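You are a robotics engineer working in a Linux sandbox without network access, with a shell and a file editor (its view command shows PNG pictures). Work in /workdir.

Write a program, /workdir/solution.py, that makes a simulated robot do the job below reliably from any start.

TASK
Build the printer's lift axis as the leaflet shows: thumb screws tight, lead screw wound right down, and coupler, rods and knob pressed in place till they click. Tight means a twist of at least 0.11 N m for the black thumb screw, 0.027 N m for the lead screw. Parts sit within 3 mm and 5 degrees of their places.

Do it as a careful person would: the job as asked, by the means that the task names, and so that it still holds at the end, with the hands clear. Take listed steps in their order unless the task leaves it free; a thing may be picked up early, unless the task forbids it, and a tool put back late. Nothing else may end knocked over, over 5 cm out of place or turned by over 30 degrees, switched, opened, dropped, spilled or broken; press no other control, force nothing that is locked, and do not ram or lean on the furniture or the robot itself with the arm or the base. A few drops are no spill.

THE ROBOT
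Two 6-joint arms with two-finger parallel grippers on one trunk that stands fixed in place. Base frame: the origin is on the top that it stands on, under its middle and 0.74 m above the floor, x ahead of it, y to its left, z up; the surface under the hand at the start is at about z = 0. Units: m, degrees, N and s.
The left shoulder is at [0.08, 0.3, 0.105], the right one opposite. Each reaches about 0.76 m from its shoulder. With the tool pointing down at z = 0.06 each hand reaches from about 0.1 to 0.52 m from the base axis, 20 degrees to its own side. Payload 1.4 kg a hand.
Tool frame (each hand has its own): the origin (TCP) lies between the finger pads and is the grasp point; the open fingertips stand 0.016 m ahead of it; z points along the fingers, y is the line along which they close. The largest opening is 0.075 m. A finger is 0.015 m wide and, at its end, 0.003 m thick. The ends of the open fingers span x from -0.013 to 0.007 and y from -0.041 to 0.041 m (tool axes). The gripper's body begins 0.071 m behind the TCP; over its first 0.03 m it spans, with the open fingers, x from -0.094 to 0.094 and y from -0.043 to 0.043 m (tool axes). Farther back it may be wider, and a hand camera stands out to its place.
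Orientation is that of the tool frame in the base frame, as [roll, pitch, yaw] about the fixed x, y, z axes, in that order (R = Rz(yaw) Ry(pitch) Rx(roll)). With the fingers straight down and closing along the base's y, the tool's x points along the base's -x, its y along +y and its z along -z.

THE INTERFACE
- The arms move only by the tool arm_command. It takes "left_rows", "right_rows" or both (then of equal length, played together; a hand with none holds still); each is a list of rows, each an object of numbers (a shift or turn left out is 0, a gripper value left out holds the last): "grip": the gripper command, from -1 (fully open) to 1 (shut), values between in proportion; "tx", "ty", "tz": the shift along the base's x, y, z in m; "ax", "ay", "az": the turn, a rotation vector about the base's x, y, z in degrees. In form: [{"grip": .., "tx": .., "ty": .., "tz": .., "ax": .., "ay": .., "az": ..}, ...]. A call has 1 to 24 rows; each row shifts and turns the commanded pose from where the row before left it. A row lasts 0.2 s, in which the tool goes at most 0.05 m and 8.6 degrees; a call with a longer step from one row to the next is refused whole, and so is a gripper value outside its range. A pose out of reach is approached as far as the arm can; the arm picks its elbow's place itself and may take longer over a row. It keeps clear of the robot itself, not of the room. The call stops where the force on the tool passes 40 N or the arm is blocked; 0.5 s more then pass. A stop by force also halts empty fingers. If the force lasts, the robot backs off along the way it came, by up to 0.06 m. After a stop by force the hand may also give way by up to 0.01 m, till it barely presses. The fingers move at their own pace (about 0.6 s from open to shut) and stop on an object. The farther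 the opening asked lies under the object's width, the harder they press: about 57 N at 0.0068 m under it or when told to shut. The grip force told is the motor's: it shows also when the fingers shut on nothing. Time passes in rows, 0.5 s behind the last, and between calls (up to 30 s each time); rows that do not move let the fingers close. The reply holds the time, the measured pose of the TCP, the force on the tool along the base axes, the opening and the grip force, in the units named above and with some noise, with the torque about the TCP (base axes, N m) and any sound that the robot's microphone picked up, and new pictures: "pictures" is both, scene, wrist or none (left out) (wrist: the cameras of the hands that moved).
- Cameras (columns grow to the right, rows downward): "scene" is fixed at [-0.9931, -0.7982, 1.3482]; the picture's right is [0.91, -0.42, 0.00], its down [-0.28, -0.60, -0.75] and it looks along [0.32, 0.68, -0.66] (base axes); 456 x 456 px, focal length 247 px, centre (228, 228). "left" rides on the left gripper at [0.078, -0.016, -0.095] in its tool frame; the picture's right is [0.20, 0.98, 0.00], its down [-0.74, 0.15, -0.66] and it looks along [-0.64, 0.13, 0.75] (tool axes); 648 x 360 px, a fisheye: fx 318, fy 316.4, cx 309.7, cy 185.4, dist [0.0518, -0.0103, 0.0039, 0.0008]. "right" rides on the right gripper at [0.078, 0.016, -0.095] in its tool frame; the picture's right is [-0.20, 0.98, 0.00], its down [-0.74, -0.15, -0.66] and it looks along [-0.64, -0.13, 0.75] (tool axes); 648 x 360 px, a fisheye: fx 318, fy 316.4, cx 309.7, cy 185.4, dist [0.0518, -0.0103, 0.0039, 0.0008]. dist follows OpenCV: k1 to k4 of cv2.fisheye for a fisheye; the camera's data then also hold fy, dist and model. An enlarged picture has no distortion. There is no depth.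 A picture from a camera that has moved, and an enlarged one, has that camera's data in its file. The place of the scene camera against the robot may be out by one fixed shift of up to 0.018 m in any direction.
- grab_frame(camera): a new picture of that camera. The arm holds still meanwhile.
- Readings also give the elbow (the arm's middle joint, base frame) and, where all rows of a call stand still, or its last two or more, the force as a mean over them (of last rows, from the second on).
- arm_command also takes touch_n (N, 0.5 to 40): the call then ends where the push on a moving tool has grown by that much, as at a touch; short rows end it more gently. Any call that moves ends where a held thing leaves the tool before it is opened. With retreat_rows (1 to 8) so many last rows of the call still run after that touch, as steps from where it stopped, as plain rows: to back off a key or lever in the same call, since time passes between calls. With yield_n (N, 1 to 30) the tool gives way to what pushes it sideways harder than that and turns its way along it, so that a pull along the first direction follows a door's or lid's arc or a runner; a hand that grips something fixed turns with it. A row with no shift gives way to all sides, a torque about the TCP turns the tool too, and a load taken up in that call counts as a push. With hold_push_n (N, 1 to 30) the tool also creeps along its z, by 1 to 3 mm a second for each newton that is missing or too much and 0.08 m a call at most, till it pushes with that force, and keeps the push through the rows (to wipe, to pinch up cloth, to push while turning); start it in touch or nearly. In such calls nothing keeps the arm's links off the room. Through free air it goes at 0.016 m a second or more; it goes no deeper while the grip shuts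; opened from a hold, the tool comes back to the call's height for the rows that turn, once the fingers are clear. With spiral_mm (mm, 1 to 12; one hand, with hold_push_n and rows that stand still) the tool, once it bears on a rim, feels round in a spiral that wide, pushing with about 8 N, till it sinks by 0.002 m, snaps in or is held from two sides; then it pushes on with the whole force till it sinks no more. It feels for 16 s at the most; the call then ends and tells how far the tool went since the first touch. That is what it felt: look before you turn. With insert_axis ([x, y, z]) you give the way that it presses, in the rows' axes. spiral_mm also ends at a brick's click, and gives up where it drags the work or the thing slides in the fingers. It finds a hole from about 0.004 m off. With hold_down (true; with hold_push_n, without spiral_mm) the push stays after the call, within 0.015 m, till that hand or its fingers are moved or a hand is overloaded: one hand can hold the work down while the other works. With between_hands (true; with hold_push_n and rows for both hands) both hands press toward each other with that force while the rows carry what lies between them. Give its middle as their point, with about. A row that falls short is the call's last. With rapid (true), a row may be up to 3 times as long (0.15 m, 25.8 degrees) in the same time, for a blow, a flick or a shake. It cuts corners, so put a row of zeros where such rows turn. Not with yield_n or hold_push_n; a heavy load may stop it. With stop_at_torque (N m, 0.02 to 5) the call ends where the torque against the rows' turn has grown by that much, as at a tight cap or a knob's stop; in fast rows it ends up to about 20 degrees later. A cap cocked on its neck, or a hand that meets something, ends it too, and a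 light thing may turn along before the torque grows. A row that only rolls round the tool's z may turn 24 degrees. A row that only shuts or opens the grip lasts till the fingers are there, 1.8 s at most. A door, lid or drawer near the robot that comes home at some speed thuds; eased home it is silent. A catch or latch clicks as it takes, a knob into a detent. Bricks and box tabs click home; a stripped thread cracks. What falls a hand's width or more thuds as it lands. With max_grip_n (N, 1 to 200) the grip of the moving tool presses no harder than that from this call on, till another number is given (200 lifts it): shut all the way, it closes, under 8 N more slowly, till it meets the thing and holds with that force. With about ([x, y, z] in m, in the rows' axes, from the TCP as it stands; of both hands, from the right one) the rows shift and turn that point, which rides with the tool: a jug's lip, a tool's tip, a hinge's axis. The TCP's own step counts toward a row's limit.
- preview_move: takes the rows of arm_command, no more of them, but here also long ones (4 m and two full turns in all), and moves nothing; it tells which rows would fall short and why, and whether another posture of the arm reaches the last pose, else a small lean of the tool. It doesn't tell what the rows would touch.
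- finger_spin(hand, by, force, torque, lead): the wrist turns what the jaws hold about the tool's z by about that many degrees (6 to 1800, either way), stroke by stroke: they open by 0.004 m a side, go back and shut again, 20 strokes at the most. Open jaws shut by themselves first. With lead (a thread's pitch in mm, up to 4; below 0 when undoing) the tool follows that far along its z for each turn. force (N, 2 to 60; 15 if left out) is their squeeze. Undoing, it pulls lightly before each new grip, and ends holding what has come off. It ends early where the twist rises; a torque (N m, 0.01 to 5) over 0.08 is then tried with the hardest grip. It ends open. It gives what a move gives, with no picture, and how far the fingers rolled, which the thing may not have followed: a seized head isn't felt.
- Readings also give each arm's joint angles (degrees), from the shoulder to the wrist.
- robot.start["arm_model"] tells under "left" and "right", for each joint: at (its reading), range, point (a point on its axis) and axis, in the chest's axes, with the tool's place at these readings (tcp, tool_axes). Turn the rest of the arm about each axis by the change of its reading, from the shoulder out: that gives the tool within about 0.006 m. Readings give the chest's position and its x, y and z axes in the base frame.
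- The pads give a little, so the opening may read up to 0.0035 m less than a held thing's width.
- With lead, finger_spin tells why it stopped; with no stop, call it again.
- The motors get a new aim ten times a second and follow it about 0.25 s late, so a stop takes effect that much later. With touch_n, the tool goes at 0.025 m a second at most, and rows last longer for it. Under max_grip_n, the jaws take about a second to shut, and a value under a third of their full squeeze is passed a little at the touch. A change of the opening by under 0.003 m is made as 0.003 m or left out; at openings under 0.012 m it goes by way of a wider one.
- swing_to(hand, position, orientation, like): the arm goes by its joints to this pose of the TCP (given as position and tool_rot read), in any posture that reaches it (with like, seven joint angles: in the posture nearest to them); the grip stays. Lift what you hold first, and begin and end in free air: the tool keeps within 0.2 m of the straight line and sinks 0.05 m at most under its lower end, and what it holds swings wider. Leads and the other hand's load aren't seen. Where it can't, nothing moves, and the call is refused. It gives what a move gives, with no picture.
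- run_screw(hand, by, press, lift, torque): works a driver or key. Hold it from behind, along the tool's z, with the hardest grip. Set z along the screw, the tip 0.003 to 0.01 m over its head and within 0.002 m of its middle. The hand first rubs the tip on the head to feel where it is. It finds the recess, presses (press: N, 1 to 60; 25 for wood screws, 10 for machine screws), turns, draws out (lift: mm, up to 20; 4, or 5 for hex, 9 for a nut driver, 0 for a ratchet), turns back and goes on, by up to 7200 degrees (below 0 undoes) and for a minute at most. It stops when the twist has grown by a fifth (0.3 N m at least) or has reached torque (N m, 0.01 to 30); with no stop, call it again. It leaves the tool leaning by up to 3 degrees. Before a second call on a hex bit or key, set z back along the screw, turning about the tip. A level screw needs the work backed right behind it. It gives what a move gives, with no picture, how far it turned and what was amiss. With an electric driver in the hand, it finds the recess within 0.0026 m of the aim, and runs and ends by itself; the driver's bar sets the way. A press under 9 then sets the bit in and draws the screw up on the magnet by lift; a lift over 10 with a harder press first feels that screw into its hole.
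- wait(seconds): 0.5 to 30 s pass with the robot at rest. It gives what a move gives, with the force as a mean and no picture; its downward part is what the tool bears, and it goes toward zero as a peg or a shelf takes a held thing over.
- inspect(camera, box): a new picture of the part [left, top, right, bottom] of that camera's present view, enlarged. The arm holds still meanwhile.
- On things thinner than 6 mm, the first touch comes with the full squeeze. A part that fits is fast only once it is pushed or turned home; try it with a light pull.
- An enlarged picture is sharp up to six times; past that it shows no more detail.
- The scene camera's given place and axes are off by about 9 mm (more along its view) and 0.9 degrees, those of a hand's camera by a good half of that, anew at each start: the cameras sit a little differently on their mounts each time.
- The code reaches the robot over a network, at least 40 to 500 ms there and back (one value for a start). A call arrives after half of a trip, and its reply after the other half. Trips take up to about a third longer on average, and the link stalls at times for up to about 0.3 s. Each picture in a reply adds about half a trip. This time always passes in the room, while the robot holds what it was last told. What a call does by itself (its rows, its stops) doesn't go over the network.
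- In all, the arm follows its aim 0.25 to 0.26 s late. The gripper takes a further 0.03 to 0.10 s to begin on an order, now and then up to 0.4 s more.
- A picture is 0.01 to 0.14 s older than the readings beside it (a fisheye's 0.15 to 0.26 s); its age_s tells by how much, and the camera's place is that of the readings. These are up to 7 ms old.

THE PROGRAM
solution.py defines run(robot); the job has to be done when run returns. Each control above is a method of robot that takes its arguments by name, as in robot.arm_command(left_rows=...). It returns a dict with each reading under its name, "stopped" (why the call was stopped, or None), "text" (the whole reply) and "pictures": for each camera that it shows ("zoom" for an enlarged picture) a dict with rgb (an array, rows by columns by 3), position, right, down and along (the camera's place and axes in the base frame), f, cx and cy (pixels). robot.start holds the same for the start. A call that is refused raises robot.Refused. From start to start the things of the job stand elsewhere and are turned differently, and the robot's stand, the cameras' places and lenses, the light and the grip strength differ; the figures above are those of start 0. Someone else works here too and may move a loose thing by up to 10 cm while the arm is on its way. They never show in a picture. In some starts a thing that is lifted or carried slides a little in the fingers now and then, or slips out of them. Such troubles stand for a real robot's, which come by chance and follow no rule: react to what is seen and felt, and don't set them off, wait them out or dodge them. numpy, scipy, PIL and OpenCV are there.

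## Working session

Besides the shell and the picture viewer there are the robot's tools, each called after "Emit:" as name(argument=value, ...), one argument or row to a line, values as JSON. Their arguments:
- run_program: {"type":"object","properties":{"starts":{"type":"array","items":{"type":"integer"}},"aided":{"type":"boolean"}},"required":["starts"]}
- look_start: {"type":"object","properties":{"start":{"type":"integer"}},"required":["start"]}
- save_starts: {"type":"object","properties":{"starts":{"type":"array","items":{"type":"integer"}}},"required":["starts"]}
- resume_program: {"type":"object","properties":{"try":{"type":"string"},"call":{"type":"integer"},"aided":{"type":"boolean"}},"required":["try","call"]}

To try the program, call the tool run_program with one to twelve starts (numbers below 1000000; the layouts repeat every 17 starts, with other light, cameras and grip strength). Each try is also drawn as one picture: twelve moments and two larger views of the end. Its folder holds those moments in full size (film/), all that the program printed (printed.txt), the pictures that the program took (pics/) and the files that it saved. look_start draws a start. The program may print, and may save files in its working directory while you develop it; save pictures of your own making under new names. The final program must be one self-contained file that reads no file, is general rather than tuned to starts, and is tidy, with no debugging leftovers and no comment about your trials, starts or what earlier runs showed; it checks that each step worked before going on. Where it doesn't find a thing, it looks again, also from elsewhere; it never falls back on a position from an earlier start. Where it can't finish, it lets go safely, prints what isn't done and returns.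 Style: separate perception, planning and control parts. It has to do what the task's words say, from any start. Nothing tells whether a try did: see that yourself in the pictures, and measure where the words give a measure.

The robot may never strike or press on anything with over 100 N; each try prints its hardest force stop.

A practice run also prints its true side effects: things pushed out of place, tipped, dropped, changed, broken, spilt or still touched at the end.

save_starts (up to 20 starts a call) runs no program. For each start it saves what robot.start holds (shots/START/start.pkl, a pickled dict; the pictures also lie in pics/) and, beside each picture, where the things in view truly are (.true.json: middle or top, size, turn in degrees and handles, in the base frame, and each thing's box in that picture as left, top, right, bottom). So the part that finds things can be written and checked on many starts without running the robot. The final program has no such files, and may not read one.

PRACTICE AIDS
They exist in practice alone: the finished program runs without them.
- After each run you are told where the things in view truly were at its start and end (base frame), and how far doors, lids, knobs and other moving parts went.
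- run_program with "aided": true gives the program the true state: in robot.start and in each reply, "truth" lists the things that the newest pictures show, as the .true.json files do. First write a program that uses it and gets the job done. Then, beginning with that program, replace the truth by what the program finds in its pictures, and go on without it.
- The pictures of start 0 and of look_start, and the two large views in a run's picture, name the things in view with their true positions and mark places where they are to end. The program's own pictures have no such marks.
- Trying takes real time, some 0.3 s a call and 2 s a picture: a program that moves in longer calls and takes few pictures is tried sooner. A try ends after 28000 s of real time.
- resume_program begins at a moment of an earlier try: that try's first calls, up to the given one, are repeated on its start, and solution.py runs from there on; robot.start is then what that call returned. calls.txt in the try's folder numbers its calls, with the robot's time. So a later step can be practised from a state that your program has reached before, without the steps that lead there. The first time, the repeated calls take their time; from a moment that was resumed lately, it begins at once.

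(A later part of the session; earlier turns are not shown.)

```bash
cd /workdir && awk -F'[][ ]' '$2>=675 && $2<900' runs/081_start177/log.txt | grep -v "settle \|SETTLE\|stage\|press push" | cut -c1-170 | awk '!(/fit#/ && /rod 1/ && ++n>400)' | grep -v "fit#.*\(foot\|motor\)" | awk '{k=$1; if (/fit#/) {c[k]++; if (c[k]>2) next}; print}' | head -120
```

```text
[676 1260] slippage name=rod 1 found=[25, 21, 26, 25, 34, 25, 26, 21, 22, 17, 17, 17, 14, 16, 18, 19, 17, 20, 21, 21, 23, 21, 22, 19, 21, 15]
[677 1264] FAKE DROP rod 1 from [ 0.206 -0.028  0.053] foot [ 0.179 -0.089]
[679 1266]   reply arm_command {'max_grip_n': 200} None ['heard: thud']
[679 1267] MISHAP Setback left the tool ['fit', 'put', 'arrive', 'approach', 'bad']
[691 1288] bar merit=0.6909 middle=[ 0.292 -0.012  0.005] way=[-0.94 -0.34 -0.02]
[691 1288] bar merit=0.4665 middle=[ 0.279 -0.025  0.018] way=[ 0.95  0.3  -0.09]
[691 1288] bar merit=0.3145 middle=[ 0.217 -0.062  0.012] way=[-0.38  0.92 -0.04]
[693 1292] fit#200 right rod 1 sup 0.70 n 145 surprise 1.4  [ 5.6  2.2 -0.   1.  -4.1  0. ]
[695 1297] fit#201 right rod 1 sup 0.70 n 150 surprise 2.1  [-2.3  1.1  1.3  1.1  1.5 -0. ]
[697 1299] fit#202 right rod 1 sup 0.64 n 151 surprise 1.1  [ 1.9  0.7  0.3  0.4 -0.9  0. ]
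[699 1302] fit#203 right rod 1 sup 0.78 n 108 surprise 2.2  [ 1.4  0.3 12.9  0.2 -0.3 -0. ]
[699 1302] roll name=rod 1 way=[[-12.252   -3.8373   0.    ]] took=[3.6]
[701 1304] fit#204 right rod 1 sup 0.86 n 108 surprise 0.9  [ 0.5  0.1 -0.1 -0.5 -0.1  0. ]
[702 1304] band low=-0.068017006 high=nan
[705 1310] fit#205 right rod 1 sup 0.74 n 130 surprise 2.7  [-0.2 -3.1  2.1 -2.1  0.1  0.1]
[706 1310] band low=0.19732618 high=nan
[708 1317] fit#206 right rod 1 sup 0.57 n 110 surprise 3.3  [-1.4  5.5  0.9  3.1  0.8 -0.1]
[709 1317] band low=0.20734215 high=-1.2999897
[709 1317] move name=rod 1 hand=left cost=11.0021 tilt=80.0 pinch=[0.0049 0.     0.0349] relay=[0.456, 0.101, 0.005]
[713 1335] fit#207 left rod 1 sup 0.72 n 36 surprise 0.7  [ 0.1  0.6 -4.6  0.4  0.   0. ]
[715 1337] fit#208 left rod 1 sup 0.86 n 29 surprise 0.7  [-0.   0.7 -0.   0.7  0.   0. ]
[723 1346] gripped name=rod 1 w=0.0089 miss=[-0.5  0.5  1.3]
[728 1356] slippage name=rod 1 found=[-15, -18, -16, -14, -14, -14, -14, -14, -13, -13, -10, -11, -11, -11, -12, -15, -16, -18, -23, -31, -34, -32, -26, -27, -28, -28, -2
[728 1356] MISHAP Setback the rod 1 has slid down in the fingers ['fit', 'fetch', 'put', 'arrive']
[735 1368] fit#209 right rod 1 sup 0.31 n 86 surprise 0.9 BAD [-0.1  0.7  0.7  0.   0.4 -0.1]
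[736 1368] fit#210 left rod 1 sup 0.13 n 39 surprise 0.8 BAD [ 0.7  0.2 -0.1  0.1 -0.8 -0. ]
[738 1368] fit#211 right rod 1 sup 0.35 n 86 surprise 0.4  [-0.1 -0.1 -0.1 -0.1  0.5  0. ]
[738 1368] fit#212 left rod 1 sup 0.13 n 52 surprise 1.3 BAD [ 0.2  0.5 -0.1  0.3  0.  -0. ]
[738 1368] held name=rod 1 merits=[0.21 0.16 0.19 0.19 0.11 0.1  0.08] changes=[[0, 0, 0, 0, 0, 0], [1, 0, 0, 0, 0, -1], [1, -1, 0, 0, 1, 0], [1, -1, 0, 0, 1, 0], [6, 0, 
[739 1368] slippage name=rod 1 found=[-17, -17, -18, -16, -15, -15, -15, -14, -15, -14, -13, -13, -13, -12, -13, -16, -19, -19, -24, -32, -34, -34, -28, -32, -29, -29, -2
[740 1368] fit#223 right rod 1 sup 0.96 n 90 surprise 1.1  [ 2.8  1.   1.5  0.3 -0.9 -0. ]
[741 1368] fit#224 left rod 1 sup 0.76 n 48 surprise 2.0  [ 0.4  0.8 -2.6  0.1 -0.2 -0. ]
[741 1368] review name=rod 1 pinch=[ 0.0061 -0.0003  0.1624] tilt=81.3957 at=[0.3787 0.0172 0.0285] hole=None
[744 1378] slippage name=rod 1 found=[-11, -11, -16, 18, 16, 13, 7, 4]
[752 1396] fit#227 right rod 1 sup 0.33 n 130 surprise 3.2 BAD [ 1.5  0.6 -1.9 -0.2 -1.7  0. ]
[753 1396] fit#228 left rod 1 sup 0.74 n 46 surprise 1.4  [ 1.8 -0.6 -0.8 -0.2 -0.9  0. ]
[755 1396] fit#229 right rod 1 sup 0.95 n 78 surprise 0.3  [-0.3 -0.2 -0.3 -0.1  0.1  0. ]
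[755 1396] fit#230 left rod 1 sup 0.80 n 59 surprise 1.7  [-1.  -0.8 -0.6 -0.3  0.1 -0. ]
[755 1396] held name=rod 1 merits=[0.36 0.74 0.63 0.64 0.43 0.43 0.4 ] changes=[[2, 0, -1, 0, -1, 0], [7, -3, 5, -1, 0, -1], [8, -3, 0, 0, -1, 1], [9, -1, -1, 0, -1, 0], 
[756 1396] slippage name=rod 1 found=[-17, -12, -9, 24, 26, 20, 2, 3, 4, 2]
[757 1403] MISHAP Setback the rod 1 has slid in the fingers ['fit', 'put', 'lower', 'enter', 'look']
[763 1410] fit#241 right rod 1 sup 0.92 n 79 surprise 1.5  [-1.6  0.5  1.1  0.   0.3  0. ]
[764 1410] fit#242 left rod 1 sup 0.83 n 59 surprise 1.6  [ 0.4 -0.  -1.  -0.  -0.2 -0. ]
[766 1410] fit#243 right rod 1 sup 1.00 n 76 surprise 0.1  [ 0.   0.1 -0.1  0.  -0.   0. ]
[766 1410] fit#244 left rod 1 sup 0.68 n 59 surprise 3.1  [ 0.6  0.5 -0.7 -0.2 -0.1 -0. ]
[766 1410] held name=rod 1 merits=[0.79 0.8  0.77 0.77 0.41 0.46 0.78] changes=[[-1, 0, 0, 0, 0, 0], [-1, 0, -1, 0, 0, 0], [-1, 0, -1, 0, 0, 0], [-2, 0, -1, 0, 0, 0], [6,
[767 1410] slippage name=rod 1 found=[-16, -10, -8, 21, 22, 15, -1, 4, 5]
[767 1410] review name=rod 1 pinch=[0.0015 0.0008 0.1582] tilt=81.6704 at=[ 0.1689 -0.0476  0.0425] hole=None
[769 1419] slippage name=rod 1 found=[-16, -12, -9, 24, 23, 15, 5, 5, 0]
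[774 1431] fit#255 right rod 1 sup 0.74 n 119 surprise 1.9  [-2.2 -1.  -1.2 -0.1  0.1  0.1]
[775 1431] fit#256 left rod 1 sup 0.73 n 52 surprise 1.6  [ 0.6 -0.1 -0.5 -0.2 -0.  -0. ]
[777 1431] fit#257 right rod 1 sup 0.83 n 101 surprise 0.2  [-0.1  0.2 -0.1  0.   0.  -0. ]
[777 1431] fit#258 left rod 1 sup 0.71 n 45 surprise 1.2  [-0.3  0.4  0.2  0.1 -0.1 -0. ]
[777 1431] held name=rod 1 merits=[0.65 0.65 0.61 0.66 0.32 0.3  0.41] changes=[[-1, 0, -1, 0, 0, 0], [-3, 1, -3, 0, 0, 0], [-2, -1, -2, 0, 0, 0], [-3, 1, -3, 0, 0, -1], 
[778 1431] slippage name=rod 1 found=[-10, -9, -9, 14, 14, 19, 4, 3]
[782 1441] lowered name=rod 1 height=4.0395 floor=5.0 F=[ 0.9 -1.1 -1.4] lat=[-0.6  0. ]
[784 1444] move name=rod 1 hand=left cost=10.9914 tilt=70.0 pinch=[0.0047 0.     0.1267] relay=False
[787 1449] fit#269 left rod 1 sup 0.82 n 110 surprise 0.6  [-0.2 -1.   0.8 -0.6  0.1  0. ]
[789 1450] fit#270 left rod 1 sup 0.76 n 151 surprise 0.3  [-0.1 -0.2 -0.1 -0.   0.   0. ]
[793 1456] gripped name=rod 1 w=0.0089 miss=[0.6 0.6 1. ]
[796 1460] slippage name=rod 1 found=[1, -2, -2, -10, 12, 13, 5, 1, 2, 2, 9, 5, 9, 12, 13, 10, 2, 4, 4, 3]
[802 1472] fit#273 right rod 1 sup 0.65 n 124 surprise 2.6  [ 3.  -0.5 -0.5  0.  -0.2  0. ]
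[803 1472] fit#274 left rod 1 sup 0.75 n 88 surprise 2.0  [-1.1 -0.8  0.6 -0.3  0.2  0. ]
[805 1472] fit#275 right rod 1 sup 0.61 n 122 surprise 0.0  [-0. -0. -0.  0.  0.  0.]
[805 1472] fit#276 left rod 1 sup 0.57 n 87 surprise 2.0  [-0.5 -0.7 -0.9 -0.1  0.1  0. ]
[805 1472] held name=rod 1 merits=[0.61 0.5  0.51 0.5  0.54 0.48 0.49] changes=[[1, -1, 0, 0, 0, 0], [3, -1, -1, 0, 0, 0], [3, -1, -1, 0, 0, 0], [3, -1, -1, 0, 0, 0], [0,
[806 1472] slippage name=rod 1 found=[2, 4, 4, 31, 31, 18, 14, 11, 12, 13, 12, 8, 4, 11, 11, 14, 7, 5, 5, 2]
[814 1488] enter name=rod 1 attempt=0 push=0.0 past=7.0427 F=[-0.8  0.7 -0.7]
[816 1491] lowered name=rod 1 height=0.4683 floor=2.0 F=[ 0.  -0.7  1.4] lat=[0.4 0.6]
[825 1507] fit#287 left rod 1 sup 0.74 n 113 surprise 0.9  [-0.4 -0.6 -0.8  0.2 -0.3  0. ]
[826 1507] fit#288 right rod 1 sup 0.67 n 114 surprise 1.1  [ 0.4 -0.1 -0.1  0.   0.1 -0. ]
[826 1507] check name=rod 1 seen=True off=[-0.6955 -0.1325  1.0581] angle=0.3175
[826 1507] pressing name=rod 1 hand=right cost=1.0138 tilt=0.0 pinch=[0.    0.    0.108]
[832 1521] fit#289 right rod 1 sup 0.53 n 149 surprise 1.1  [ 0.7 -1.1  0.1  0.  -0.2 -0. ]
[834 1523] fit#290 right rod 1 sup 0.62 n 144 surprise 0.8  [ 0.3  0.1 -0.2  0.  -0.3  0. ]
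[840 1531] gripped name=rod 1 w=0.0092 miss=[ 0.4 -0.7 -0.2]
[854 1552] fit#291 right rod 1 sup 0.54 n 150 surprise 0.9  [ 0.  -0.7 -0.6  0.  -0.4 -0. ]
[854 1552] check name=rod 1 seen=True off=[-0.5391 -0.4404  1.3391] angle=0.3765
[854 1552] MISHAP Setback the rod 1 does not click ['fit']
[856 1555] pressing name=rod 1 hand=right cost=1.0772 tilt=0.0 pinch=[0.    0.    0.108]
[860 1562] fit#292 right rod 1 sup 0.42 n 149 surprise 0.6 BAD [ 0.4 -0.1 -0.3 -0.3 -0.2 -0. ]
[861 1562] hunt name=rod 1 merit=0.4675 change=[ 5.8 -2.9 -0.2 -1.3 -2.3 -0. ]
[861 1562] fit#293 right rod 1 sup 0.54 n 142 surprise 0.4  [ 1.3 -0.5 -0.1 -0.  -0.1 -0. ]
[861 1562] hunt name=rod 1 merit=0.4527 change=[13.1 -2.8 -0.7 -1.1 -4.1  0.1]
[861 1562] fit#294 right rod 1 sup 0.54 n 134 surprise 1.3  [ 4.6 -1.1  0.  -0.4 -1.7  0. ]
[861 1562] hunt name=rod 1 merit=0.4446 change=[ 6.3 -3.  -0.1 -1.4 -2.7 -0. ]
[861 1562] MISHAP Missing the rod 1 is not where it was ['fit', 'work_on', 'grasp']
[870 1574] fit#298 right rod 1 sup 0.64 n 111 surprise 0.5  [ 0.1 -0.  -0.1 -0.3 -0.1 -0. ]
[870 1574] pressing name=rod 1 hand=right cost=1.2313 tilt=10.0 pinch=[0.    0.    0.108]
[874 1582] fit#299 right rod 1 sup 0.56 n 143 surprise 0.8  [ 0.6  0.3 -0.3  0.1 -0.3 -0. ]
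[876 1584] fit#300 right rod 1 sup 0.68 n 140 surprise 0.9  [ 0.9 -0.1 -0.3 -0.  -0.3  0. ]
[880 1590] gripped name=rod 1 w=0.0089 miss=[-0.  -0.4 -0.2]
[894 1612] fit#301 right rod 1 sup 0.55 n 143 surprise 0.8  [ 0.1 -0.7 -0.8  0.1  0.  -0. ]
[894 1612] check name=rod 1 seen=True off=[ 0.3164 -0.4395  1.1394] angle=0.1294
[894 1612] MISHAP Setback the rod 1 does not click ['fit']
[896 1614] pressing name=rod 1 hand=right cost=1.3558 tilt=0.0 pinch=[0.    0.    0.108]
```

```bash
cd /workdir/dev/src && cat f_eyes.py
```

```text
def picture_pose(picture):
    axes = np.array([picture['right'], picture['down'], picture['along']], float).T
    return frame(Rotation.from_matrix(axes).as_matrix(), picture['position'])


def table_tint(rgb):
    """The tones of the table's wood under a camera's colour cast."""
    tones = tones_of(cv2.blur(rgb, (5, 5)))[::4, ::4].reshape(-1, 3)
    wood = (tones[:, 0] > 0.05) & (tones[:, 0] < 0.45) & (tones[:, 1] < -0.25) & (tones[:, 1] > -0.8) & (tones[:, 2] > 3.8)
    return np.median(tones[wood, :2], 0) if wood.sum() > 50 else np.array([0.22, -0.45])


# A finger's silhouette as its camera sees it: ends (x, y from the pad, z) in mm, side, samples.
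FINGER_EDGES = [((4.9, 3.12, 15.1), (4.9, 7.54, -9.3), 1, 18), ((4.9, 7.54, -9.3), (4.9, 23.6, -47.7), 1, 26),
                ((4.9, 23.6, -47.7), (4.9, 23.4, -56.0), 1, 4), ((3.9, 0, 16.6), (-7.1, 0, 16.6), -1, 8),
                ((-7.1, 0, 16.6), (-36.4, 1.7, -14.4), -1, 22), ((-36.4, 1.7, -14.4), (-57.5, 3.0, -39.4), -1, 12)]


def finger_outline(opening, T):
    points, tangents, inside_first = [], [], []
    for side in (1, -1):
        for *ends, outward, count in FINGER_EDGES:
            a, b = ((np.array(end) * MM + [0, opening / 2, 0]) * [1, side, 1] for end in ends)
            p, t = along_line(a, b, norm(b - a) / count)
            across = np.cross(apply(T, p), t @ T[:3, :3].T) @ T[:3, :3]
            points.append(p)
            tangents.append(t)
            inside_first.append(across[:, 1] * side * outward > 0)
    first = np.concatenate(inside_first)
    return Outline(np.vstack(points), np.vstack(tangents), np.where(first, 'dark', ''),
                   np.where(first, '', 'dark'), np.zeros(len(first)), np.ones(len(first)))


class Shot:
    """A wide picture with the readings of both arms at that time."""

    def __init__(self, hand, view, belief, link):
        self.hand, self.view = hand, view
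        self.readings = {side: (belief.reading[side].copy(), belief.play[side].copy(), link.opening(side)) for side in HANDS}


def ring_strengths(view, face, radii):
    """How plain an edge runs round the middle of a flat face, at each of these radii."""
    around, across = np.radians(np.arange(0, 360, 6)), np.arange(-0.6, 0.61, 0.15) * MM
    radius = np.add.outer(radii, across).reshape(-1, 1)
    points = np.stack(np.broadcast_arrays(radius * np.cos(around), radius * np.sin(around), 0.0), -1)
    light = np.log(view.sample(view.project(apply(face, points))) + 12).reshape(len(radii), len(across), -1, 3)
    return np.percentile(np.linalg.norm(light[:, 4:] - light[:, :-4], axis=-1).max(1), 40, axis=1)


def end_face(name, pose):
    """The frame of the end of a part that is turned to the camera, and whether that is its top; None if it is seen edge on."""
    is_top = inverse(pose)[2, 3] > 0
    face = pose @ shift(*top_of(name) * is_top)
    return (face, is_top) if abs(unit(inverse(face)[:3, 3])[2]) > 0.3 else None


def shows_wrong_end(view, name, pose):
    """Whether the bore of the knob, or the nut or bearing of a bar, shows that it lies the other way up than at this pose."""
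    end = name in ('knob', *BARS) and end_face(name, pose)
    if not end:
        return False
    face, is_top = end
    rings = np.array([view.project(apply(face, along_circle((0, 0), radius * MM, 0, 1)[0])) for radius in (7.7, 13.5)])
    if not view.holds(rings[0]).all():
        return False
    if name == 'knob':
        return is_top and ring_strengths(view, face, np.array([4.4]) * MM)[0] > 0.17
    inner, outer = likeness(main_solid(name).colour, view.tones(view.sample(rings))).mean(1)
    return inner > 0.5 if is_top else inner < 0.5 * outer - 0.1


def shaft_light(view, pose, heights, bodies):
    """The brightness of a rod or the lead screw in stripes (rows) at these heights along it, and where it can be seen."""
    around = np.radians(heading(inverse(pose)[:3, 3]) + np.arange(-50, 51, 10))[:, None]
    points = apply(pose, np.stack(np.broadcast_arrays(3.8 * MM * np.cos(around), 3.8 * MM * np.sin(around), heights), -1))
    pixels = view.project(points)
    seen = trace(bodies, unit(points.reshape(-1, 3)))[0].reshape(points.shape[:2]) > np.linalg.norm(points, axis=-1) - 0.002
    return np.log(view.sample(pixels).mean(-1) + 10), seen & view.holds(pixels)


def ripple_strengths(heights, light, seen):
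    """How plain the ripple of the lead screw's thread is at these heights along it; NaN where it is hidden."""
    window = (int(round(RIPPLE / (heights[1] - heights[0]))), 1)
    wave = light * np.exp(2j * np.pi * heights / RIPPLE)
    strength = np.hypot(*(cv2.blur(cv2.blur(part, window), window) for part in (wave.real.copy(), wave.imag.copy())))
    seen = cv2.erode(seen.astype(np.uint8), np.ones((3, 2 * window[0])))
    return np.where(seen.sum(0) > 2, (strength * seen).sum(0) / np.maximum(seen.sum(0), 1), np.nan)


LEAST_SAMPLES = 18


class Eyes:
    """Takes pictures with the hands' cameras and measures things in them."""

    def __init__(self, link, belief):
        self.link, self.belief = link, belief
        self.tint, self.lens = {}, {}
        for hand in HANDS:
            picture = link.robot.start['pictures'][hand]
            self.tint[hand] = table_tint(picture['rgb'])
            self.lens[hand] = View(picture, self.tint[hand])
            mount = inverse(link.read_pose(hand)) @ picture_pose(picture)
            belief.put(camera_of(hand), hand, mount, spread(4, 0.45))
            belief.constrain('base', hand, link.read_pose(hand), np.linalg.inv(spread(9, 90)))

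    def wide(self, hand):
        return View(self.link.picture(hand), self.tint[hand])

    def shot(self, hand):
        return Shot(hand, self.wide(hand), self.belief, self.link)

    def close(self, hand, points):
        """An enlarged picture that holds these points of the camera's frame, or None."""
        lens = self.lens[hand]
        pixels = lens.project(points)
        low, high = pixels.min(0) - 4, pixels.max(0) + 4
        grow = np.maximum(0, np.maximum(54, 0.7 * (high - low).max()) - (high - low)) / 2
        low, high = np.maximum(low - grow, 0), np.minimum(high + grow, [lens.width, lens.height])
        if (high - low).min() < 20 or (points[:, 2] < 0.02).all():
            return None
        return View(self.link.picture(hand, [int(v) for v in (*low, *high)]), self.tint[hand])

    def surroundings(self, hand, name):
        """The other parts near a part, and the fingers, in a camera's frame."""
        to_camera = inverse(self.belief.pose(camera_of(hand)))
        centre = apply(to_camera @ self.belief.pose(name), middle_of(name))
        reach = norm(np.subtract(*bounds(shape_of(name)))) / 2
        others = []
        for other in self.belief.parts():
            if other != name:
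                T = to_camera @ self.belief.pose(other)
                at = apply(T, middle_of(other))
                apart = norm(at - unit(centre) * np.clip(at @ unit(centre), 0, norm(centre) + 0.1))
                if apart < reach + norm(np.subtract(*bounds(shape_of(other)))) / 2:
                    others.append((shape_of(other), T))
        return others, [(finger_bodies(self.link.opening(h)), to_camera @ self.belief.pose(h)) for h in HANDS]

    def outliner(self, hand, name):
        solids, around = shape_of(name), self.surroundings(hand, name)
        spacing = np.clip(norm(np.subtract(*bounds(solids))) / 45, 0.001, 0.0035)
        return lambda T: visible_outline(solids, T, spacing, *around)

    def fit(self, hand, name, view, outline_at, least_support):
        guess, J, prior = self.belief.relative(camera_of(hand), name)
        prior = 1.004 * prior + spread(0.08, 0.06)
        fit = self.fitted(hand, name, view, outline_at, guess, prior)
        twist = to_twist(inverse(guess) @ fit.pose)
        surprise = float(np.sqrt(twist @ np.linalg.solve(prior, twist)))
        if kind_of(name) == 'screw' and self.belief.parent[name] == 'base':
            least_support = max(least_support, 0.66)
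        good = fit.support >= least_support and surprise < 7 if fit.samples >= LEAST_SAMPLES else None
        TRACE('fit', hand=hand, name=name, view=view, outline_at=outline_at, guess=guess, prior=prior, fit=fit, surprise=surprise, good=good)
        if good:
            cap = np.linalg.solve(np.eye(6) + fit.information @ (0.004 * prior), fit.information)
            self.belief.absorb(J, prior, twist, cap)
        return good

    def framed(self, hand, name, points=None):
        """An enlarged picture of the place where a part, or these points of it, should be."""
        T, _, covariance = self.belief.relative(camera_of(hand), name)
        margin = min(0.04, 0.004 + 2 * np.sqrt(np.trace(covariance[:3, :3]) / 2))
        points = corners_of(shape_of(name)) if points is None else points
        return self.close(hand, (apply(T, points)[:, None] + margin * np.vstack([np.eye(3), -np.eye(3)])).reshape(-1, 3))

    def measure(self, hand, name, view=None, least_support=0.45):
        """Looks at a part where it should be; tells whether it is there, or None if that place is hidden."""
        outline_at, T = self.outliner(hand, name), self.belief.relative(camera_of(hand), name)[0]
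        outline = outline_at(T)
        in_view = edge_motion(view or self.lens[hand], outline, T)[3]
        if in_view.sum() < LEAST_SAMPLES:
            return None
        view = view or self.framed(hand, name, outline.points[in_view])
        return view and self.fit(hand, name, view, outline_at, least_support)

    def track(self, hands, name, doubts):
        """Measures a part that may have moved by one of these growing amounts."""
        self.belief.loosen(name, doubts[0])
        results = [self.measure(hand, name) for hand in hands]
        if True in results or False not in results:
            return True in results or None
        return any(self.hunt(hands, name, doubt) for doubt in doubts[1:])

    def guesses(self, hands, name, doubt):
        """Pictures of all the room that a doubt leaves a part, and changes of its pose that suit one of them, best first."""
        before = self.belief.snapshot()
        self.belief.loosen(name, doubt)
        views = [(hand, self.framed(hand, name), self.outliner(hand, name)) for hand in hands]
        views = [view for view in views if view[1]]
        self.belief.go_back(before)
        sizes, axes = np.linalg.eigh(doubt)
        draws = np.random.default_rng(0).standard_normal((30, 6)) * np.linspace(0, 1.3, 30)[:, None] ** 0.5
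        trials = []
        for draw, (hand, view, outline_at) in zip(draws, itertools.cycle(views)):
            pose = self.belief.relative(camera_of(hand), name)[0]
            fit = self.trial(hand, name, view, outline_at, from_twist(axes @ (np.sqrt(np.abs(sizes)) * draw)), doubt / 4)
            trials.append((fit.merit(), inverse(pose) @ fit.pose, hand))
        return views, sorted(trials, key=lambda trial: -trial[0])

    def remeasure(self, name, change, doubt, views, first, least_support):
        """Changes a part's pose in the belief and measures it from there in each view, that of one hand first."""
        self.belief.reframe(name, change)
        self.belief.loosen(name, doubt)
        ordered = sorted(views, key=lambda view: view[0] != first)
        return [self.measure(hand, name, view, least_support) for hand, view, _ in ordered]

    def hunt(self, hands, name, doubt):
        """Fits a part from many poses within a doubt, in all the cameras, and keeps the best."""
        views, trials = self.guesses(hands, name, doubt)
        for merit, change, first in trials[:3]:
            TRACE('hunt', name=name, merit=merit, change=(to_twist(change) * [1e3, 1e3, 1e3, 57.3, 57.3, 57.3]).round(1))
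            before = self.belief.snapshot()
            results = self.remeasure(name, change, doubt / 4, views, first, 0.5)
            if merit > 0.5 and True in results and (False not in results or merit > 0.65):
                return True
            self.belief.go_back(before)
        return False

    def track_held(self, hands, name, doubts, wary):
        """Measures a part that may have slid in the fingers by a little or by much; tells whether its pose is sure."""
        self.belief.loosen(name, doubts[0])
        before, held = self.belief.snapshot(), self.belief.local[name]
        results = [self.measure(hand, name, least_support=0.38 if is_long(name) and self.belief.parent[name] == hand else 0.55)
                   for hand in hands]
        change = inverse(held) @ self.belief.local[name]
        if False not in results and not wary and norm(change[:3, 3]) < 0.003 and lean_of(change) < 2 and not self.slippage(name):
            return True
        outcomes = [self.belief.snapshot()]
        self.belief.go_back(before)
        views, trials = self.guesses(hands, name, doubts[1])
        for hand, _, _ in views:
            for _, change, _ in [trial for trial in trials if trial[2] == hand][:3]:
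                before = self.belief.snapshot()
                self.remeasure(name, change, doubts[1] / 9, views, hand, 0.3)
                outcomes.append(self.belief.snapshot())
                self.belief.go_back(before)
        merits = []
        for outcome in outcomes:
            self.belief.go_back(outcome)
            merits.append(self.agreement(name, views) - 0.04 * bool(merits))
        TRACE('held', name=name, merits=np.round(merits, 2), changes=[(to_twist(inverse(held) @ o['local'][name]) * [1e3, 1e3, 1e3, 57.3, 57.3, 57.3]).round().astype(int).tolist() for o in outcomes])
        self.belief.go_back(outcomes[int(np.argmax(merits))])
        slipped = self.slippage(name)
        if slipped:
            afresh = [(hand, None, None) for hand in hands]
            return all(self.remeasure(name, shift(z=-slipped), doubts[1] / 9, afresh, hands[0], 0.4))
        return max(merits) > 0.4

    def slippage(self, name):
        """How much lower than the belief has it a long part hangs in the fingers; 0 if that is little."""
        hand = self.belief.parent[name]
        if name == 'lead screw':
            drop = -(self.thread_rise(hand, name, -0.062, 0.02) or 0.0)
            return drop * (abs(drop) > 0.0035)
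        view = is_long(name) and self.framed(hand, name)
        if not view:
            return 0.0
        outline_at, pinch = self.outliner(hand, name), apply(inverse(self.belief.local[name]), PINCH)
        drops = np.arange(-0.012, top_of(name)[2] - pinch[2] + 0.003, 0.003)
        doubt_at = lambda drop: spread([0.3, 0.3, 1.5], [0.2, 1, 0.1], pinch + drop * Z)
        fits = [self.trial(hand, name, view, outline_at, shift(z=-drop), doubt_at(drop), 0.0) for drop in drops]
        found = np.array([(fit.support - 0.4) * fit.samples for fit in fits])
        TRACE('slippage', name=name, found=found.round().astype(int).tolist())
        return drops[found.argmax()] * (found.max() > found[np.abs(drops) < 0.004].max(initial=-99) + 5)

    def agreement(self, name, views):
        """How well a part's believed pose suits all these views together."""
        fits = [self.trial(hand, name, view, outline_at, np.eye(4), spread(0.1, 0.1), 0.0) for hand, view, outline_at in views]
        return sum(fit.support * fit.samples for fit in fits) / (15 + sum(fit.samples for fit in fits))

    def trial(self, hand, name, view, outline_at, change, doubt, unsure=1.0):
        """Fits a part as if it stood changed from where the belief has it, and leaves the belief as it is."""
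        pose, _, covariance = self.belief.relative(camera_of(hand), name)
        return self.fitted(hand, name, view, outline_at, pose @ change, unsure * carried(inverse(change), covariance) + doubt)

    def fitted(self, hand, name, view, outline_at, guess, prior):
        """A fit of a part's edges; that of a loose part counts less if it can't be right."""
        fit = fit_edges(view, outline_at, guess, prior, roughness_of(name))
        if self.belief.parent.get(name) == 'base':
            if shows_wrong_end(view, name, fit.pose) or kind_of(name) == 'screw' and self.intrudes(hand, name, fit.pose):
                fit.support *= 0.4
        return fit

    def intrudes(self, hand, name, pose):
        """Whether a part at this pose in a camera would reach into another."""
        balls = part_balls(name)
        centres = apply(self.belief.pose(camera_of(hand)) @ pose, balls[:, :3])
        return any((block.distance(centres) - balls[:, 3]).min() < -0.0035 for block in self.belief.blocks(name))

    def identify(self, hand, name, rests, least_support):
        """Finds in which of some ways a part rests, where the belief holds only the spot under its heart."""
        spot, reach = self.belief.relative(camera_of(hand), name)[0], reach_of(name) + 0.008
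        tallest = max(apply(rest, corners_of(shape_of(name)))[:, 2].max() for rest in rests)
        view = self.close(hand, apply(spot, list(itertools.product((-reach, reach), (-reach, reach), (0, tallest)))))
        if view is None:
            return False
        outline_at = self.outliner(hand, name)
        trials = self.resting_trials(hand, name, view, outline_at, rests, [(0, 0)])
        if 0.2 < trials[0][0] < 0.85 and reach < 0.04:
            trials += self.resting_trials(hand, name, view, outline_at, rests, np.array([(9, 0), (-9, 0), (0, 9), (0, -9)]) * MM)
            trials.sort(key=lambda trial: -trial[0])
        if 0.2 < trials[0][0] < 0.65 and len(rests) > 1:
            trials += self.leaning_trials(hand, name, view, outline_at, [change for _, change, _ in trials[:5]])
        TRACE('identify', name=name, merits=sorted([(round(t[0], 2), round(lean_of(t[1])), round(yaw_of(t[1]))) for t in trials])[::-1][:4])
        merit, change, doubt = max(trials, key=lambda trial: trial[0])
        self.belief.reframe(name, change)
        self.belief.loosen(name, doubt)
        seen = merit > least_support - 0.15 and self.measure(hand, name, view, least_support)
        return seen and (kind_of(name) != 'screw' or self.shows_shank(hand, name, view))

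    def shows_shank(self, hand, name, view):
        """Whether the thin steel end of a screw is seen, which other small black things lack."""
        (shank, *head), (others, fingers) = shape_of(name), self.surroundings(hand, name)
        outline_at = lambda T: visible_outline([shank], T, 0.001, [(head, T), *others], fingers)
        pose = self.belief.relative(camera_of(hand), name)[0]
        return fit_edges(view, outline_at, pose, spread(0.3, 1), roughness_of(name)).merit() > 0.35

    def resting_trials(self, hand, name, view, outline_at, rests, offsets):
        """Fits of a part in these ways of resting, begun so far from its spot: merit, pose and doubt, best first."""
        spot, trials = self.belief.relative(camera_of(hand), name)[0], []
        for rest, offset in itertools.product(rests, offsets):
            yaws = yaws_of(name, rest, 30)
            doubt = carried(inverse(rest), spread(0.1, [0.1, 0.1, 13 if len(yaws) > 1 else 0.1]))
            doubt += spread(0.1, [0.1, 2 * is_lying(rest) + 0.1, 0.1], heart_of(name))
            for yaw in yaws:
                fit = self.trial(hand, name, view, outline_at, on_table(*offset, yaw) @ rest, doubt)
                found = inverse(spot) @ fit.pose
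                place = apply(found, heart_of(name))[:2] * any(offset)
                turned = yaw_of(found @ inverse(rest)) if len(yaws) > 1 else 0.0
                trials.append((fit.merit() - 0.06 * (lean_of(rest) > 150), on_table(*place, turned) @ rest, doubt / 3))
        return sorted(trials, key=lambda trial: -trial[0])

    def leaning_trials(self, hand, name, view, outline_at, changes):
        """Fits of a part that may be propped up on something, near these ways of resting."""
        spot, heart, trials = self.belief.relative(camera_of(hand), name)[0], shift(*heart_of(name)), []
        for change, tip in itertools.product(changes, ((X, 14), (X, -14), (Y, 14), (Y, -14))):
            tipped = frame(change[:3, :3].T @ turn(*tip)[:3, :3] @ change[:3, :3])
            guess = shift(z=0.004) @ change @ heart @ tipped @ inverse(heart)
            fit = self.trial(hand, name, view, outline_at, guess, spread(3, 8, heart_of(name)))
            if fit.merit() > 0.62:
                trials.append((fit.merit() - 0.12, inverse(spot) @ fit.pose, spread(2, 3, heart_of(name))))
        return trials

    def orient_stand(self, hand, view, holes):
        """Turns the stand in the belief so that its wide holes lie at the end where the rods are."""
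        stand, fingers = self.belief.relative(camera_of(hand), 'stand')[0], self.surroundings(hand, 'stand')[1]
        outline_at = lambda T: visible_outline(shape_of('rod'), T, 0.003, [(shape_of('stand'), stand)], fingers)
        ways = [np.eye(4), turn(Z, 180)]
        fits = [[fit_edges(view, outline_at, stand @ way @ hole, LOOSE_IN_HOLE) for hole in holes] for way in ways]
        TRACE('orient', merits=[[(round(fit.support, 2), fit.samples) for fit in these] for these in fits])
        merits = [sum((fit.support - 0.35) * fit.samples for fit in these) for these in fits]
        self.belief.reframe('stand', ways[int(np.argmax(merits))])

    def read_bore(self, hand, name):
        """Looks into an end of the coupler: whether its wide bore is at the upper end of its frame; None if unclear."""
        end = end_face(name, self.belief.relative(camera_of(hand), name)[0])
        view = end and self.framed(hand, name)
        if not view:
            return None
        narrow, wide = ring_strengths(view, end[0], np.array([3.5, 5.0]) * MM)
        TRACE('bore', narrow=narrow, wide=wide)
        if max(narrow, wide) < 0.17 or 0.45 < wide / narrow < 0.8:
            return None
        return bool((wide > 0.6 * narrow) == end[1])

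    def read_shaft(self, hand, name, heights):
        """The light on a long part at heights along it and where it can be seen, or None."""
        view, (others, fingers) = self.framed(hand, name, np.outer(heights[::50], Z)), self.surroundings(hand, name)
        return view and shaft_light(view, self.belief.relative(camera_of(hand), name)[0], heights, others + fingers)

    def read_thread(self, hand, name, heights):
        shaft = self.read_shaft(hand, name, heights)
        return shaft and ripple_strengths(heights, *shaft)

    def band_is_high(self, hand, name):
        """Whether a rod's dark band lies at the upper end of its frame; None if unclear."""
        shaft = self.read_shaft(hand, name, np.arange(0, top_of(name)[2], 0.0002))
        if shaft is None:
            return None
        light = np.where(shaft[1].mean(0) > 0.7, np.percentile(shaft[0], 85, axis=0), np.nan)
        stretches = sliding_window_view(light, 20).max(1) - np.nanmedian(np.r_[light, 4.0])
        low, high = stretches[:60].min(), stretches[-60:].min()
        TRACE('band', low=low, high=high)
        return bool(high == np.fmin(low, high)) if np.fmin(low, high) < -0.6 and not abs(low - high) < 0.4 else None

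    def thread_rise(self, hand, name, least, most):
        """How much higher the lead screw's thread ends than the belief has it; None if that can't be seen."""
        rises = np.arange(least, most, 0.0001)
        strength = self.read_thread(hand, name, THREAD_END + rises)
        if strength is None or np.isfinite(strength).sum() < 200:
            return None
        level = 0.35 * np.nanpercentile(strength, 88)
        end = int(np.cumsum(np.nan_to_num(np.clip(strength / level - 1, -1, 1))).argmax())
        below, above = strength[max(0, end - 60):end - 10], strength[end + 15:end + 65]
        TRACE('thread', rise=rises[end] * 1e3, level=level, below=below.sum() / 50, above=above.sum() / 50)
        return rises[end] if len(below) == len(above) == 50 and below.mean() > 3 * above.mean() else None

    def thread_is_low(self, hand, name):
        """Whether the lead screw's thread lies at the lower end of its frame; None if unclear."""
        strength = self.read_thread(hand, name, np.arange(0, top_of(name)[2], 0.0001))
        low, high = (np.nan, np.nan) if strength is None else (strength[50:350].mean(), strength[-350:-50].mean())
        return bool(low > high) if max(low, high) > 2.5 * min(low, high) else None

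    def ends_as_thought(self, hand, name):
        return {'coupler': self.read_bore, 'rod': self.band_is_high, 'lead screw': self.thread_is_low}[kind_of(name)](hand, name)

    def teal_patches(self, hand, view):
        """Rays to the teal patches of a wide picture that are as large as the foot, largest first."""
        teal = likeness('teal', view.tones(cv2.blur(view.smooth, (3, 3)))) > 0.5
        _, _, stats, centres = cv2.connectedComponentsWithStats(teal.astype(np.uint8))
        camera, rays = self.belief.pose(camera_of(hand)), view.rays(centres[1:])
        falling = -rays @ camera[2, :3]
        distances = (camera[2, 3] - 0.02) / np.maximum(falling, 1e-3)
        areas = stats[1:, 4] * (distances / view.focal[0]) ** 2 * (falling > 0.5)
        return [rays[i] * distances[i] for i in np.argsort(-areas)[:2] if 0.003 < areas[i] < 0.02]

    def spot_foot(self, hand, view):
        """Finds the foot in a wide picture while the arm's errors are not yet known."""
        camera = camera_of(hand)
        for patch in self.teal_patches(hand, view):
            before, new = self.belief.snapshot(), 'foot' not in self.belief.local
            if new:
                self.belief.put('foot', 'base', shift(*apply(self.belief.pose(camera), patch)[:2]), spread([80, 80, 0.1], 0.05))
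            T = self.belief.relative(camera, 'foot')[0]
            sight, miss = unit(patch @ T[:3, :3]), unit(patch) * norm(apply(T, 0.02 * Z)) - apply(T, 0.02 * Z)
            if norm(miss) < 0.09:
                across = np.zeros((6, 6))
                across[:3, :3] = (np.eye(3) - np.outer(sight, sight)) / 0.005 ** 2
                self.belief.constrain(camera, 'foot', moved(T, miss), across)
                if self.identify(hand, 'foot', [np.eye(4)], 0.62) if new else self.measure(hand, 'foot', least_support=0.62):
                    return True
            self.belief.go_back(before)
        return False

    def measure_fingers(self, hand):
        opening = self.link.opening(hand)
        T = inverse(self.belief.local[camera_of(hand)])
        view = self.close(hand, apply(T, finger_outline(opening, T).points * [1, 1.15, 1] + [0, 0, 0.006]))
        return self.fit(hand, hand, view, lambda T: finger_outline(opening, T), 0.5)
```

```bash
cd /workdir && f(){ awk -F'[][ ]' -v a=$2 -v b=$3 '$2>=a && $2<b' runs/$1/log.txt | grep -v "settle \|SETTLE\|stage\|press push" | cut -c1-170 | awk '{k=$1; if (/fit#/) {c[k]++; if (c[k]>1) next}; print}'; }; f 081_start180 1150 1215; echo ...; f 081_start180 1280 1330; echo; f 081_start182 366 430; echo ...; f 081_start182 490 545
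```

```text
[1151 1820] FAKE DROP bushing 2 from [ 0.199 -0.086  0.189] foot [ 0.245 -0.087]
[1152 1820]   reply arm_command {'max_grip_n': 200} None ['heard: thud']
[1153 1822] MISHAP Setback left the tool ['fit', 'put', 'arrive', 'approach', 'bad']
[1169 1850] identify name=bushing 2 merits=[(0.83, 180, 180), (0.83, 180, 180), (0.83, 180, 180), (0.81, 180, 180)]
[1169 1850] fit#383 right bushing 2 sup 0.96 n 193 surprise 0.4  [-0.7  0.  -0.   0.1 -0.  -0. ]
[1169 1850] roll name=bushing 2 way=None took=[]
[1169 1850] move name=bushing 2 hand=left cost=10.9802 tilt=135.0 pinch=[0.    0.    0.006] relay=[0.325, 0.176, 0.017]
[1173 1871] fit#384 left bushing 2 sup 0.85 n 192 surprise 0.8  [ 0.8  0.5  0.2 -0.   0.  -0. ]
[1175 1873] fit#385 left bushing 2 sup 0.81 n 191 surprise 0.2  [ 0.1 -0.  -0.   0.  -0.  -0. ]
[1179 1877] gripped name=bushing 2 w=0.0192 miss=[0.6 0.1 0.1]
[1181 1880] MISHAP Missing the bushing 2 is not where it was ['fit', 'fetch', 'take', 'grasp', 'close_on']
[1188 1892] fit#386 right bushing 2 sup 0.91 n 193 surprise 0.6  [-0.3 -0.2  0.2  0.  -0.1 -0. ]
[1188 1892] move name=bushing 2 hand=left cost=11.0619 tilt=135.0 pinch=[0.    0.    0.006] relay=[0.325, 0.176, 0.017]
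[1193 1909] fit#387 left bushing 2 sup 0.93 n 192 surprise 0.3  [ 0.1 -0.  -0.  -0.  -0.   0. ]
[1195 1911] fit#388 left bushing 2 sup 0.86 n 191 surprise 0.5  [ 0.5  0.  -0.1 -0.  -0.   0. ]
[1199 1916] gripped name=bushing 2 w=0.0192 miss=[-0.4  0.  -0.8]
[1201 1918] MISHAP Missing the bushing 2 is not where it was ['fit', 'fetch', 'take', 'grasp', 'close_on']
[1208 1931] fit#389 right bushing 2 sup 0.94 n 193 surprise 0.7  [-0.7  0.2 -0.  -0.  -0.1 -0. ]
[1208 1931] move name=bushing 2 hand=left cost=11.1554 tilt=142.0 pinch=[0.    0.    0.006] relay=[0.325, 0.176, 0.017]
[1213 1947] fit#390 left bushing 2 sup 0.92 n 191 surprise 0.8  [ 0.5  0.8  0.  -0.  -0.  -0. ]
...
[1280 2076] fit#402 right bushing 2 sup 0.99 n 80 surprise 0.4  [ 0.2 -0.  -0.3 -0.  -0.7 -0. ]
[1280 2076] held name=bushing 2 merits=[0.02 0.78 0.81 0.82] changes=[[0, 0, 0, 0, 0, 0], [10, 0, -1, 0, -4, 0], [9, 0, 0, 1, -1, 0], [9, 0, -1, 1, -1, 0]]
[1286 2084] lowered name=bushing 2 height=-1.3373 floor=0.0 F=[-0.5  0.3  0.6] lat=[0.4 0.8]
[1288 2086] move name=bushing 2 hand=left cost=7.3053 tilt=70.0 pinch=[0.     0.     0.0205] relay=False
[1293 2097] fit#405 left bushing 2 sup 0.43 n 126 surprise 1.0 BAD [ 0.4  1.  -1.1 -1.5  0.  -0.5]
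[1294 2097] hunt name=bushing 2 merit=0.4024 change=[ 1.   1.  -2.4 -1.4 -0.  -0.5]
[1294 2097] fit#406 left bushing 2 sup 0.45 n 125 surprise 0.2 BAD [0.1 0.  0.  0.1 0.  0. ]
[1294 2097] hunt name=bushing 2 merit=0.3993 change=[ 0.9  1.  -2.4 -1.3  0.  -0.4]
[1294 2097] hunt name=bushing 2 merit=0.3993 change=[ 0.9  1.  -2.4 -1.3  0.  -0.4]
[1295 2097] hunt name=bushing 2 merit=0.4033 change=[ 0.7  1.  -2.4 -1.2  0.5 -0.2]
[1295 2097] fit#409 left bushing 2 sup 0.44 n 126 surprise 0.2 BAD [ 0.1 -0.1  0.  -0.3 -0.  -0.1]
[1295 2097] hunt name=bushing 2 merit=0.4024 change=[ 0.8  0.9 -2.3 -1.4  0.1 -0.9]
[1295 2097] hunt name=bushing 2 merit=0.4002 change=[ 0.9  0.9 -2.3 -1.3 -0.2 -0.5]
[1295 2097] MISHAP Missing the bushing 2 is not where it was ['fit', 'fetch', 'take', 'grasp']
[1299 2103] identify name=bushing 2 merits=[(0.84, 78, 90), (0.84, 78, 90), (0.84, 78, 90), (0.83, 78, 90)]
[1299 2103] fit#412 left bushing 2 sup 0.93 n 122 surprise 1.3  [-0.2  0.2 -3.1  0.  -1.4 -0. ]
[1301 2108] fit#413 left bushing 2 sup 0.96 n 122 surprise 0.2  [-0.1  0.1 -0.   0.1 -0.1 -0. ]
[1303 2111] fit#414 left bushing 2 sup 0.95 n 122 surprise 0.1  [ 0.  -0.   0.1  0.1 -0.  -0. ]
[1303 2111] roll name=bushing 2 way=[[0.0653 0.1202 0.    ]] took=[3.2]
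[1303 2111] move name=bushing 2 hand=left cost=4.3386 tilt=55.0 pinch=[0.     0.     0.0205] relay=False
[1305 2114] fit#415 left bushing 2 sup 0.84 n 171 surprise 0.8  [ 0.1  0.8  0.   0.6  0.1 -0.1]
[1307 2116] fit#416 left bushing 2 sup 0.99 n 171 surprise 0.7  [-0.1 -0.3  0.   0.1  0.2 -0. ]
[1315 2124] gripped name=bushing 2 w=0.0198 miss=[-0.5 -0.1 -0.1]
[1321 2139] fit#417 left rod 2 sup 0.92 n 78 surprise 0.9  [ 0.9  0.9 -0.1  0.   0.  -0.4]
[1322 2139] fit#418 right rod 2 sup 0.90 n 96 surprise 0.7  [-0.1  0.5 -0.1  0.1 -0.  -0.1]
[1323 2139] fit#419 left bushing 2 sup 0.98 n 85 surprise 0.5  [ 0.  -0.   0.1 -0.1  0.2  0. ]
[1324 2139] fit#420 right bushing 2 sup 0.91 n 88 surprise 1.9  [-1.3 -0.3  0.4  0.   0.3  0. ]
[1326 2139] fit#421 left bushing 2 sup 0.99 n 140 surprise 0.7  [-0.9 -0.1  0.1 -0.   0.1  0. ]
[1326 2139] held name=bushing 2 merits=[0.85 0.77 0.84 0.84 0.85 0.85 0.85] changes=[[-1, 0, 0, 0, 1, 0], [-1, 0, 0, 0, -3, -1], [-1, 0, 0, 0, 1, 0], [-1, 0, 0, 0, 1, 0],
[1328 2145] enter name=bushing 2 attempt=0 push=0.0 past=7.3409 F=[ 0.3 -1.8  0.5]

[367 603] FAKE DROP screw 2 from [ 0.437 -0.046  0.16 ] foot [ 0.293 -0.061]
[368 603]   reply arm_command {'max_grip_n': 200} None ['heard: thud']
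[369 605] MISHAP Setback left the tool ['fit', 'fetch', 'put', 'arrive', 'approach', 'bad']
[384 625] identify name=screw 2 merits=[(0.85, 180, 180), (0.85, 180, 180), (0.85, 180, 180), (0.84, 180, 180)]
[384 625] fit#135 right screw 2 sup 0.99 n 161 surprise 0.4  [ 1.7 -1.4  0.   0.   0.   0. ]
[384 625] roll name=screw 2 way=None took=[]
[384 625] move name=screw 2 hand=right cost=12.4807 tilt=142.0 pinch=[-0.002  0.     0.008] relay=[0.142, -0.048, 0.018]
[387 639] fit#136 right screw 2 sup 0.99 n 149 surprise 0.8  [-0.5 -0.4  0.1 -0.1 -0.3 -0. ]
[389 640] fit#137 right screw 2 sup 1.00 n 89 surprise 1.0  [ 0.9  0.4  0.1  0.2 -0.4  0. ]
[396 648] gripped name=screw 2 w=0.0085 miss=[ 0.1  0.2 -1.4]
[398 651] MISHAP Missing the screw 2 is not where it was ['fit', 'fetch', 'take', 'grasp', 'close_on']
[403 657] fit#138 right screw 2 sup 0.99 n 180 surprise 1.1  [ 1.3  0.  -0.3 -0.1  0.2  0. ]
[403 657] move name=screw 2 hand=left cost=12.5524 tilt=135.0 pinch=[0.002 0.    0.008] relay=[0.238, 0.078, 0.018]
[409 676] fit#139 left screw 2 sup 0.99 n 190 surprise 1.0  [ 0.3 -1.2  0.4 -0.   0.1  0. ]
[411 678] fit#140 left screw 2 sup 0.97 n 189 surprise 0.8  [-1.  -0.1  0.1  0.1  0.   0. ]
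[414 682] gripped name=screw 2 w=0.0085 miss=[ 1.9 -0.7  0.5]
[416 684] MISHAP Missing the screw 2 is not where it was ['fit', 'fetch', 'take', 'grasp', 'close_on']
[423 697] fit#141 right screw 2 sup 0.99 n 185 surprise 0.9  [ 0.   1.2 -0.2  0.  -0.2  0. ]
[423 697] move name=screw 2 hand=right cost=12.5865 tilt=142.0 pinch=[-0.002  0.     0.008] relay=[0.142, -0.048, 0.018]
[427 711] fit#142 right screw 2 sup 0.99 n 148 surprise 1.0  [-0.3 -0.7  0.1 -0.6 -0.  -0. ]
[429 713] fit#143 right screw 2 sup 0.99 n 99 surprise 0.8  [ 0.6 -0.3  0.   0.3 -0.1  0. ]
...
[495 842] fit#153 right screw 2 sup 1.00 n 43 surprise 2.6  [ 1.4 -0.1 -0.3  0.1  3.  -0. ]
[496 842] fit#154 right screw 2 sup 1.00 n 64 surprise 0.5  [ 0.3  0.   0.3  0.2 -0.6  0. ]
[496 842] held name=screw 2 merits=[0.77 0.75 0.72 0.72] changes=[[1, 0, 0, 0, 3, 0], [2, 0, -6, 0, 3, 2], [2, 0, -5, 0, 2, 0], [2, 0, -4, 1, 2, 0]]
[501 848] lowered name=screw 2 height=-0.1732 floor=0.0 F=[-0.3  0.3  2.3] lat=[0.5 1.3]
[503 851] move name=screw 2 hand=left cost=8.7267 tilt=70.0 pinch=[-0.0033  0.      0.0282] relay=False
[507 860] fit#157 left screw 2 sup 0.50 n 147 surprise 1.7 BAD [ 1.  -0.1 -3.7  1.6  0.   0.5]
[508 860] hunt name=screw 2 merit=0.5975 change=[ 2.4 -0.3 -7.7  0.7  0.   0.4]
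[508 860] fit#158 left screw 2 sup 0.65 n 153 surprise 0.1 BAD [-0.  -0.1 -0.  -0.2  0.  -0.1]
[508 860] hunt name=screw 2 merit=0.5942 change=[ 2.4 -0.4 -7.8  0.5  0.   0.2]
[508 860] hunt name=screw 2 merit=0.5942 change=[ 2.4 -0.5 -7.8  0.3  0.2  0. ]
[509 860] hunt name=screw 2 merit=0.6183 change=[ 0.6 -0.3 -1.9  5.4  0.2  1.5]
[509 860] fit#161 left screw 2 sup 0.65 n 153 surprise 1.7 BAD [ 1.8 -0.6 -5.8 -4.6  0.  -1.5]
[509 860] hunt name=screw 2 merit=0.596 change=[ 2.2 -0.4 -7.7  0.7  0.3  0. ]
[509 860] hunt name=screw 2 merit=0.5948 change=[ 2.3 -0.4 -7.7  0.6  0.1  0.5]
[509 860] MISHAP Missing the screw 2 is not where it was ['fit', 'fetch', 'take', 'grasp']
[515 873] identify name=screw 2 merits=[(0.85, 75, 40), (0.84, 75, 40), (0.83, 75, 40), (0.82, 75, 40)]
[515 873] fit#164 right screw 2 sup 0.89 n 180 surprise 0.7  [ 0.3 -0.6 -0.2 -0.7 -0.8  0.2]
[517 878] fit#165 right screw 2 sup 0.89 n 177 surprise 0.5  [ 0.3  0.   0.3  0.1 -0.5 -0. ]
[519 881] fit#166 right screw 2 sup 0.92 n 172 surprise 0.4  [ 0.1  0.4 -0.   0.3 -0.3 -0.1]
[519 881] roll name=screw 2 way=[[-0.1772  0.1631  0.    ]] took=[3.2]
[519 881] move name=screw 2 hand=left cost=4.3613 tilt=38.0 pinch=[0.0012 0.     0.0286] relay=False
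[524 894] fit#167 left screw 2 sup 1.00 n 93 surprise 1.2  [ 0.9  1.1 -1.   0.3 -0.1  0. ]
[526 896] fit#168 left screw 2 sup 0.98 n 65 surprise 0.8  [-0.2  0.6  0.2  0.8  0.2  0.2]
[529 899] gripped name=screw 2 w=0.0155 miss=[0.5 0.2 0.1]
[536 918] fit#169 right foot sup 0.83 n 302 surprise 1.0  [-0.3 -0.  -0.1 -0.1  0.1  0. ]
[537 918] fit#170 left foot sup 0.86 n 197 surprise 1.1  [-0.5 -0.6 -0.2 -0.   0.  -0.1]
[538 918] fit#171 left strap sup 0.95 n 111 surprise 1.4  [ 0.2  0.2  0.2 -0.   0.   0.3]
[539 918] fit#172 right strap sup 0.82 n 222 surprise 1.5  [ 0.1  0.  -0.   0.3  0.   0. ]
[540 918] fit#173 left screw 2 sup 1.00 n 25 surprise 1.0  [ 0.7 -0.1 -0.2  0.   0.2  0. ]
[541 918] fit#174 right screw 2 sup 1.00 n 102 surprise 0.7  [ 0.3 -0.2 -0.1 -0.2 -0.4 -0. ]
[543 918] fit#175 left screw 2 sup 1.00 n 28 surprise 0.7  [-0.2  0.  -1.5  0.   0.1 -0. ]
[543 918] held name=screw 2 merits=[0.89 0.55 0.86 0.85 0.86 0.86 0.72] changes=[[1, 0, 0, 0, 0, 0], [3, 0, 3, 1, -5, 0], [3, 0, 0, 0, -4, -1], [1, 0, 0, 0, -1, 1], [1, 0
```

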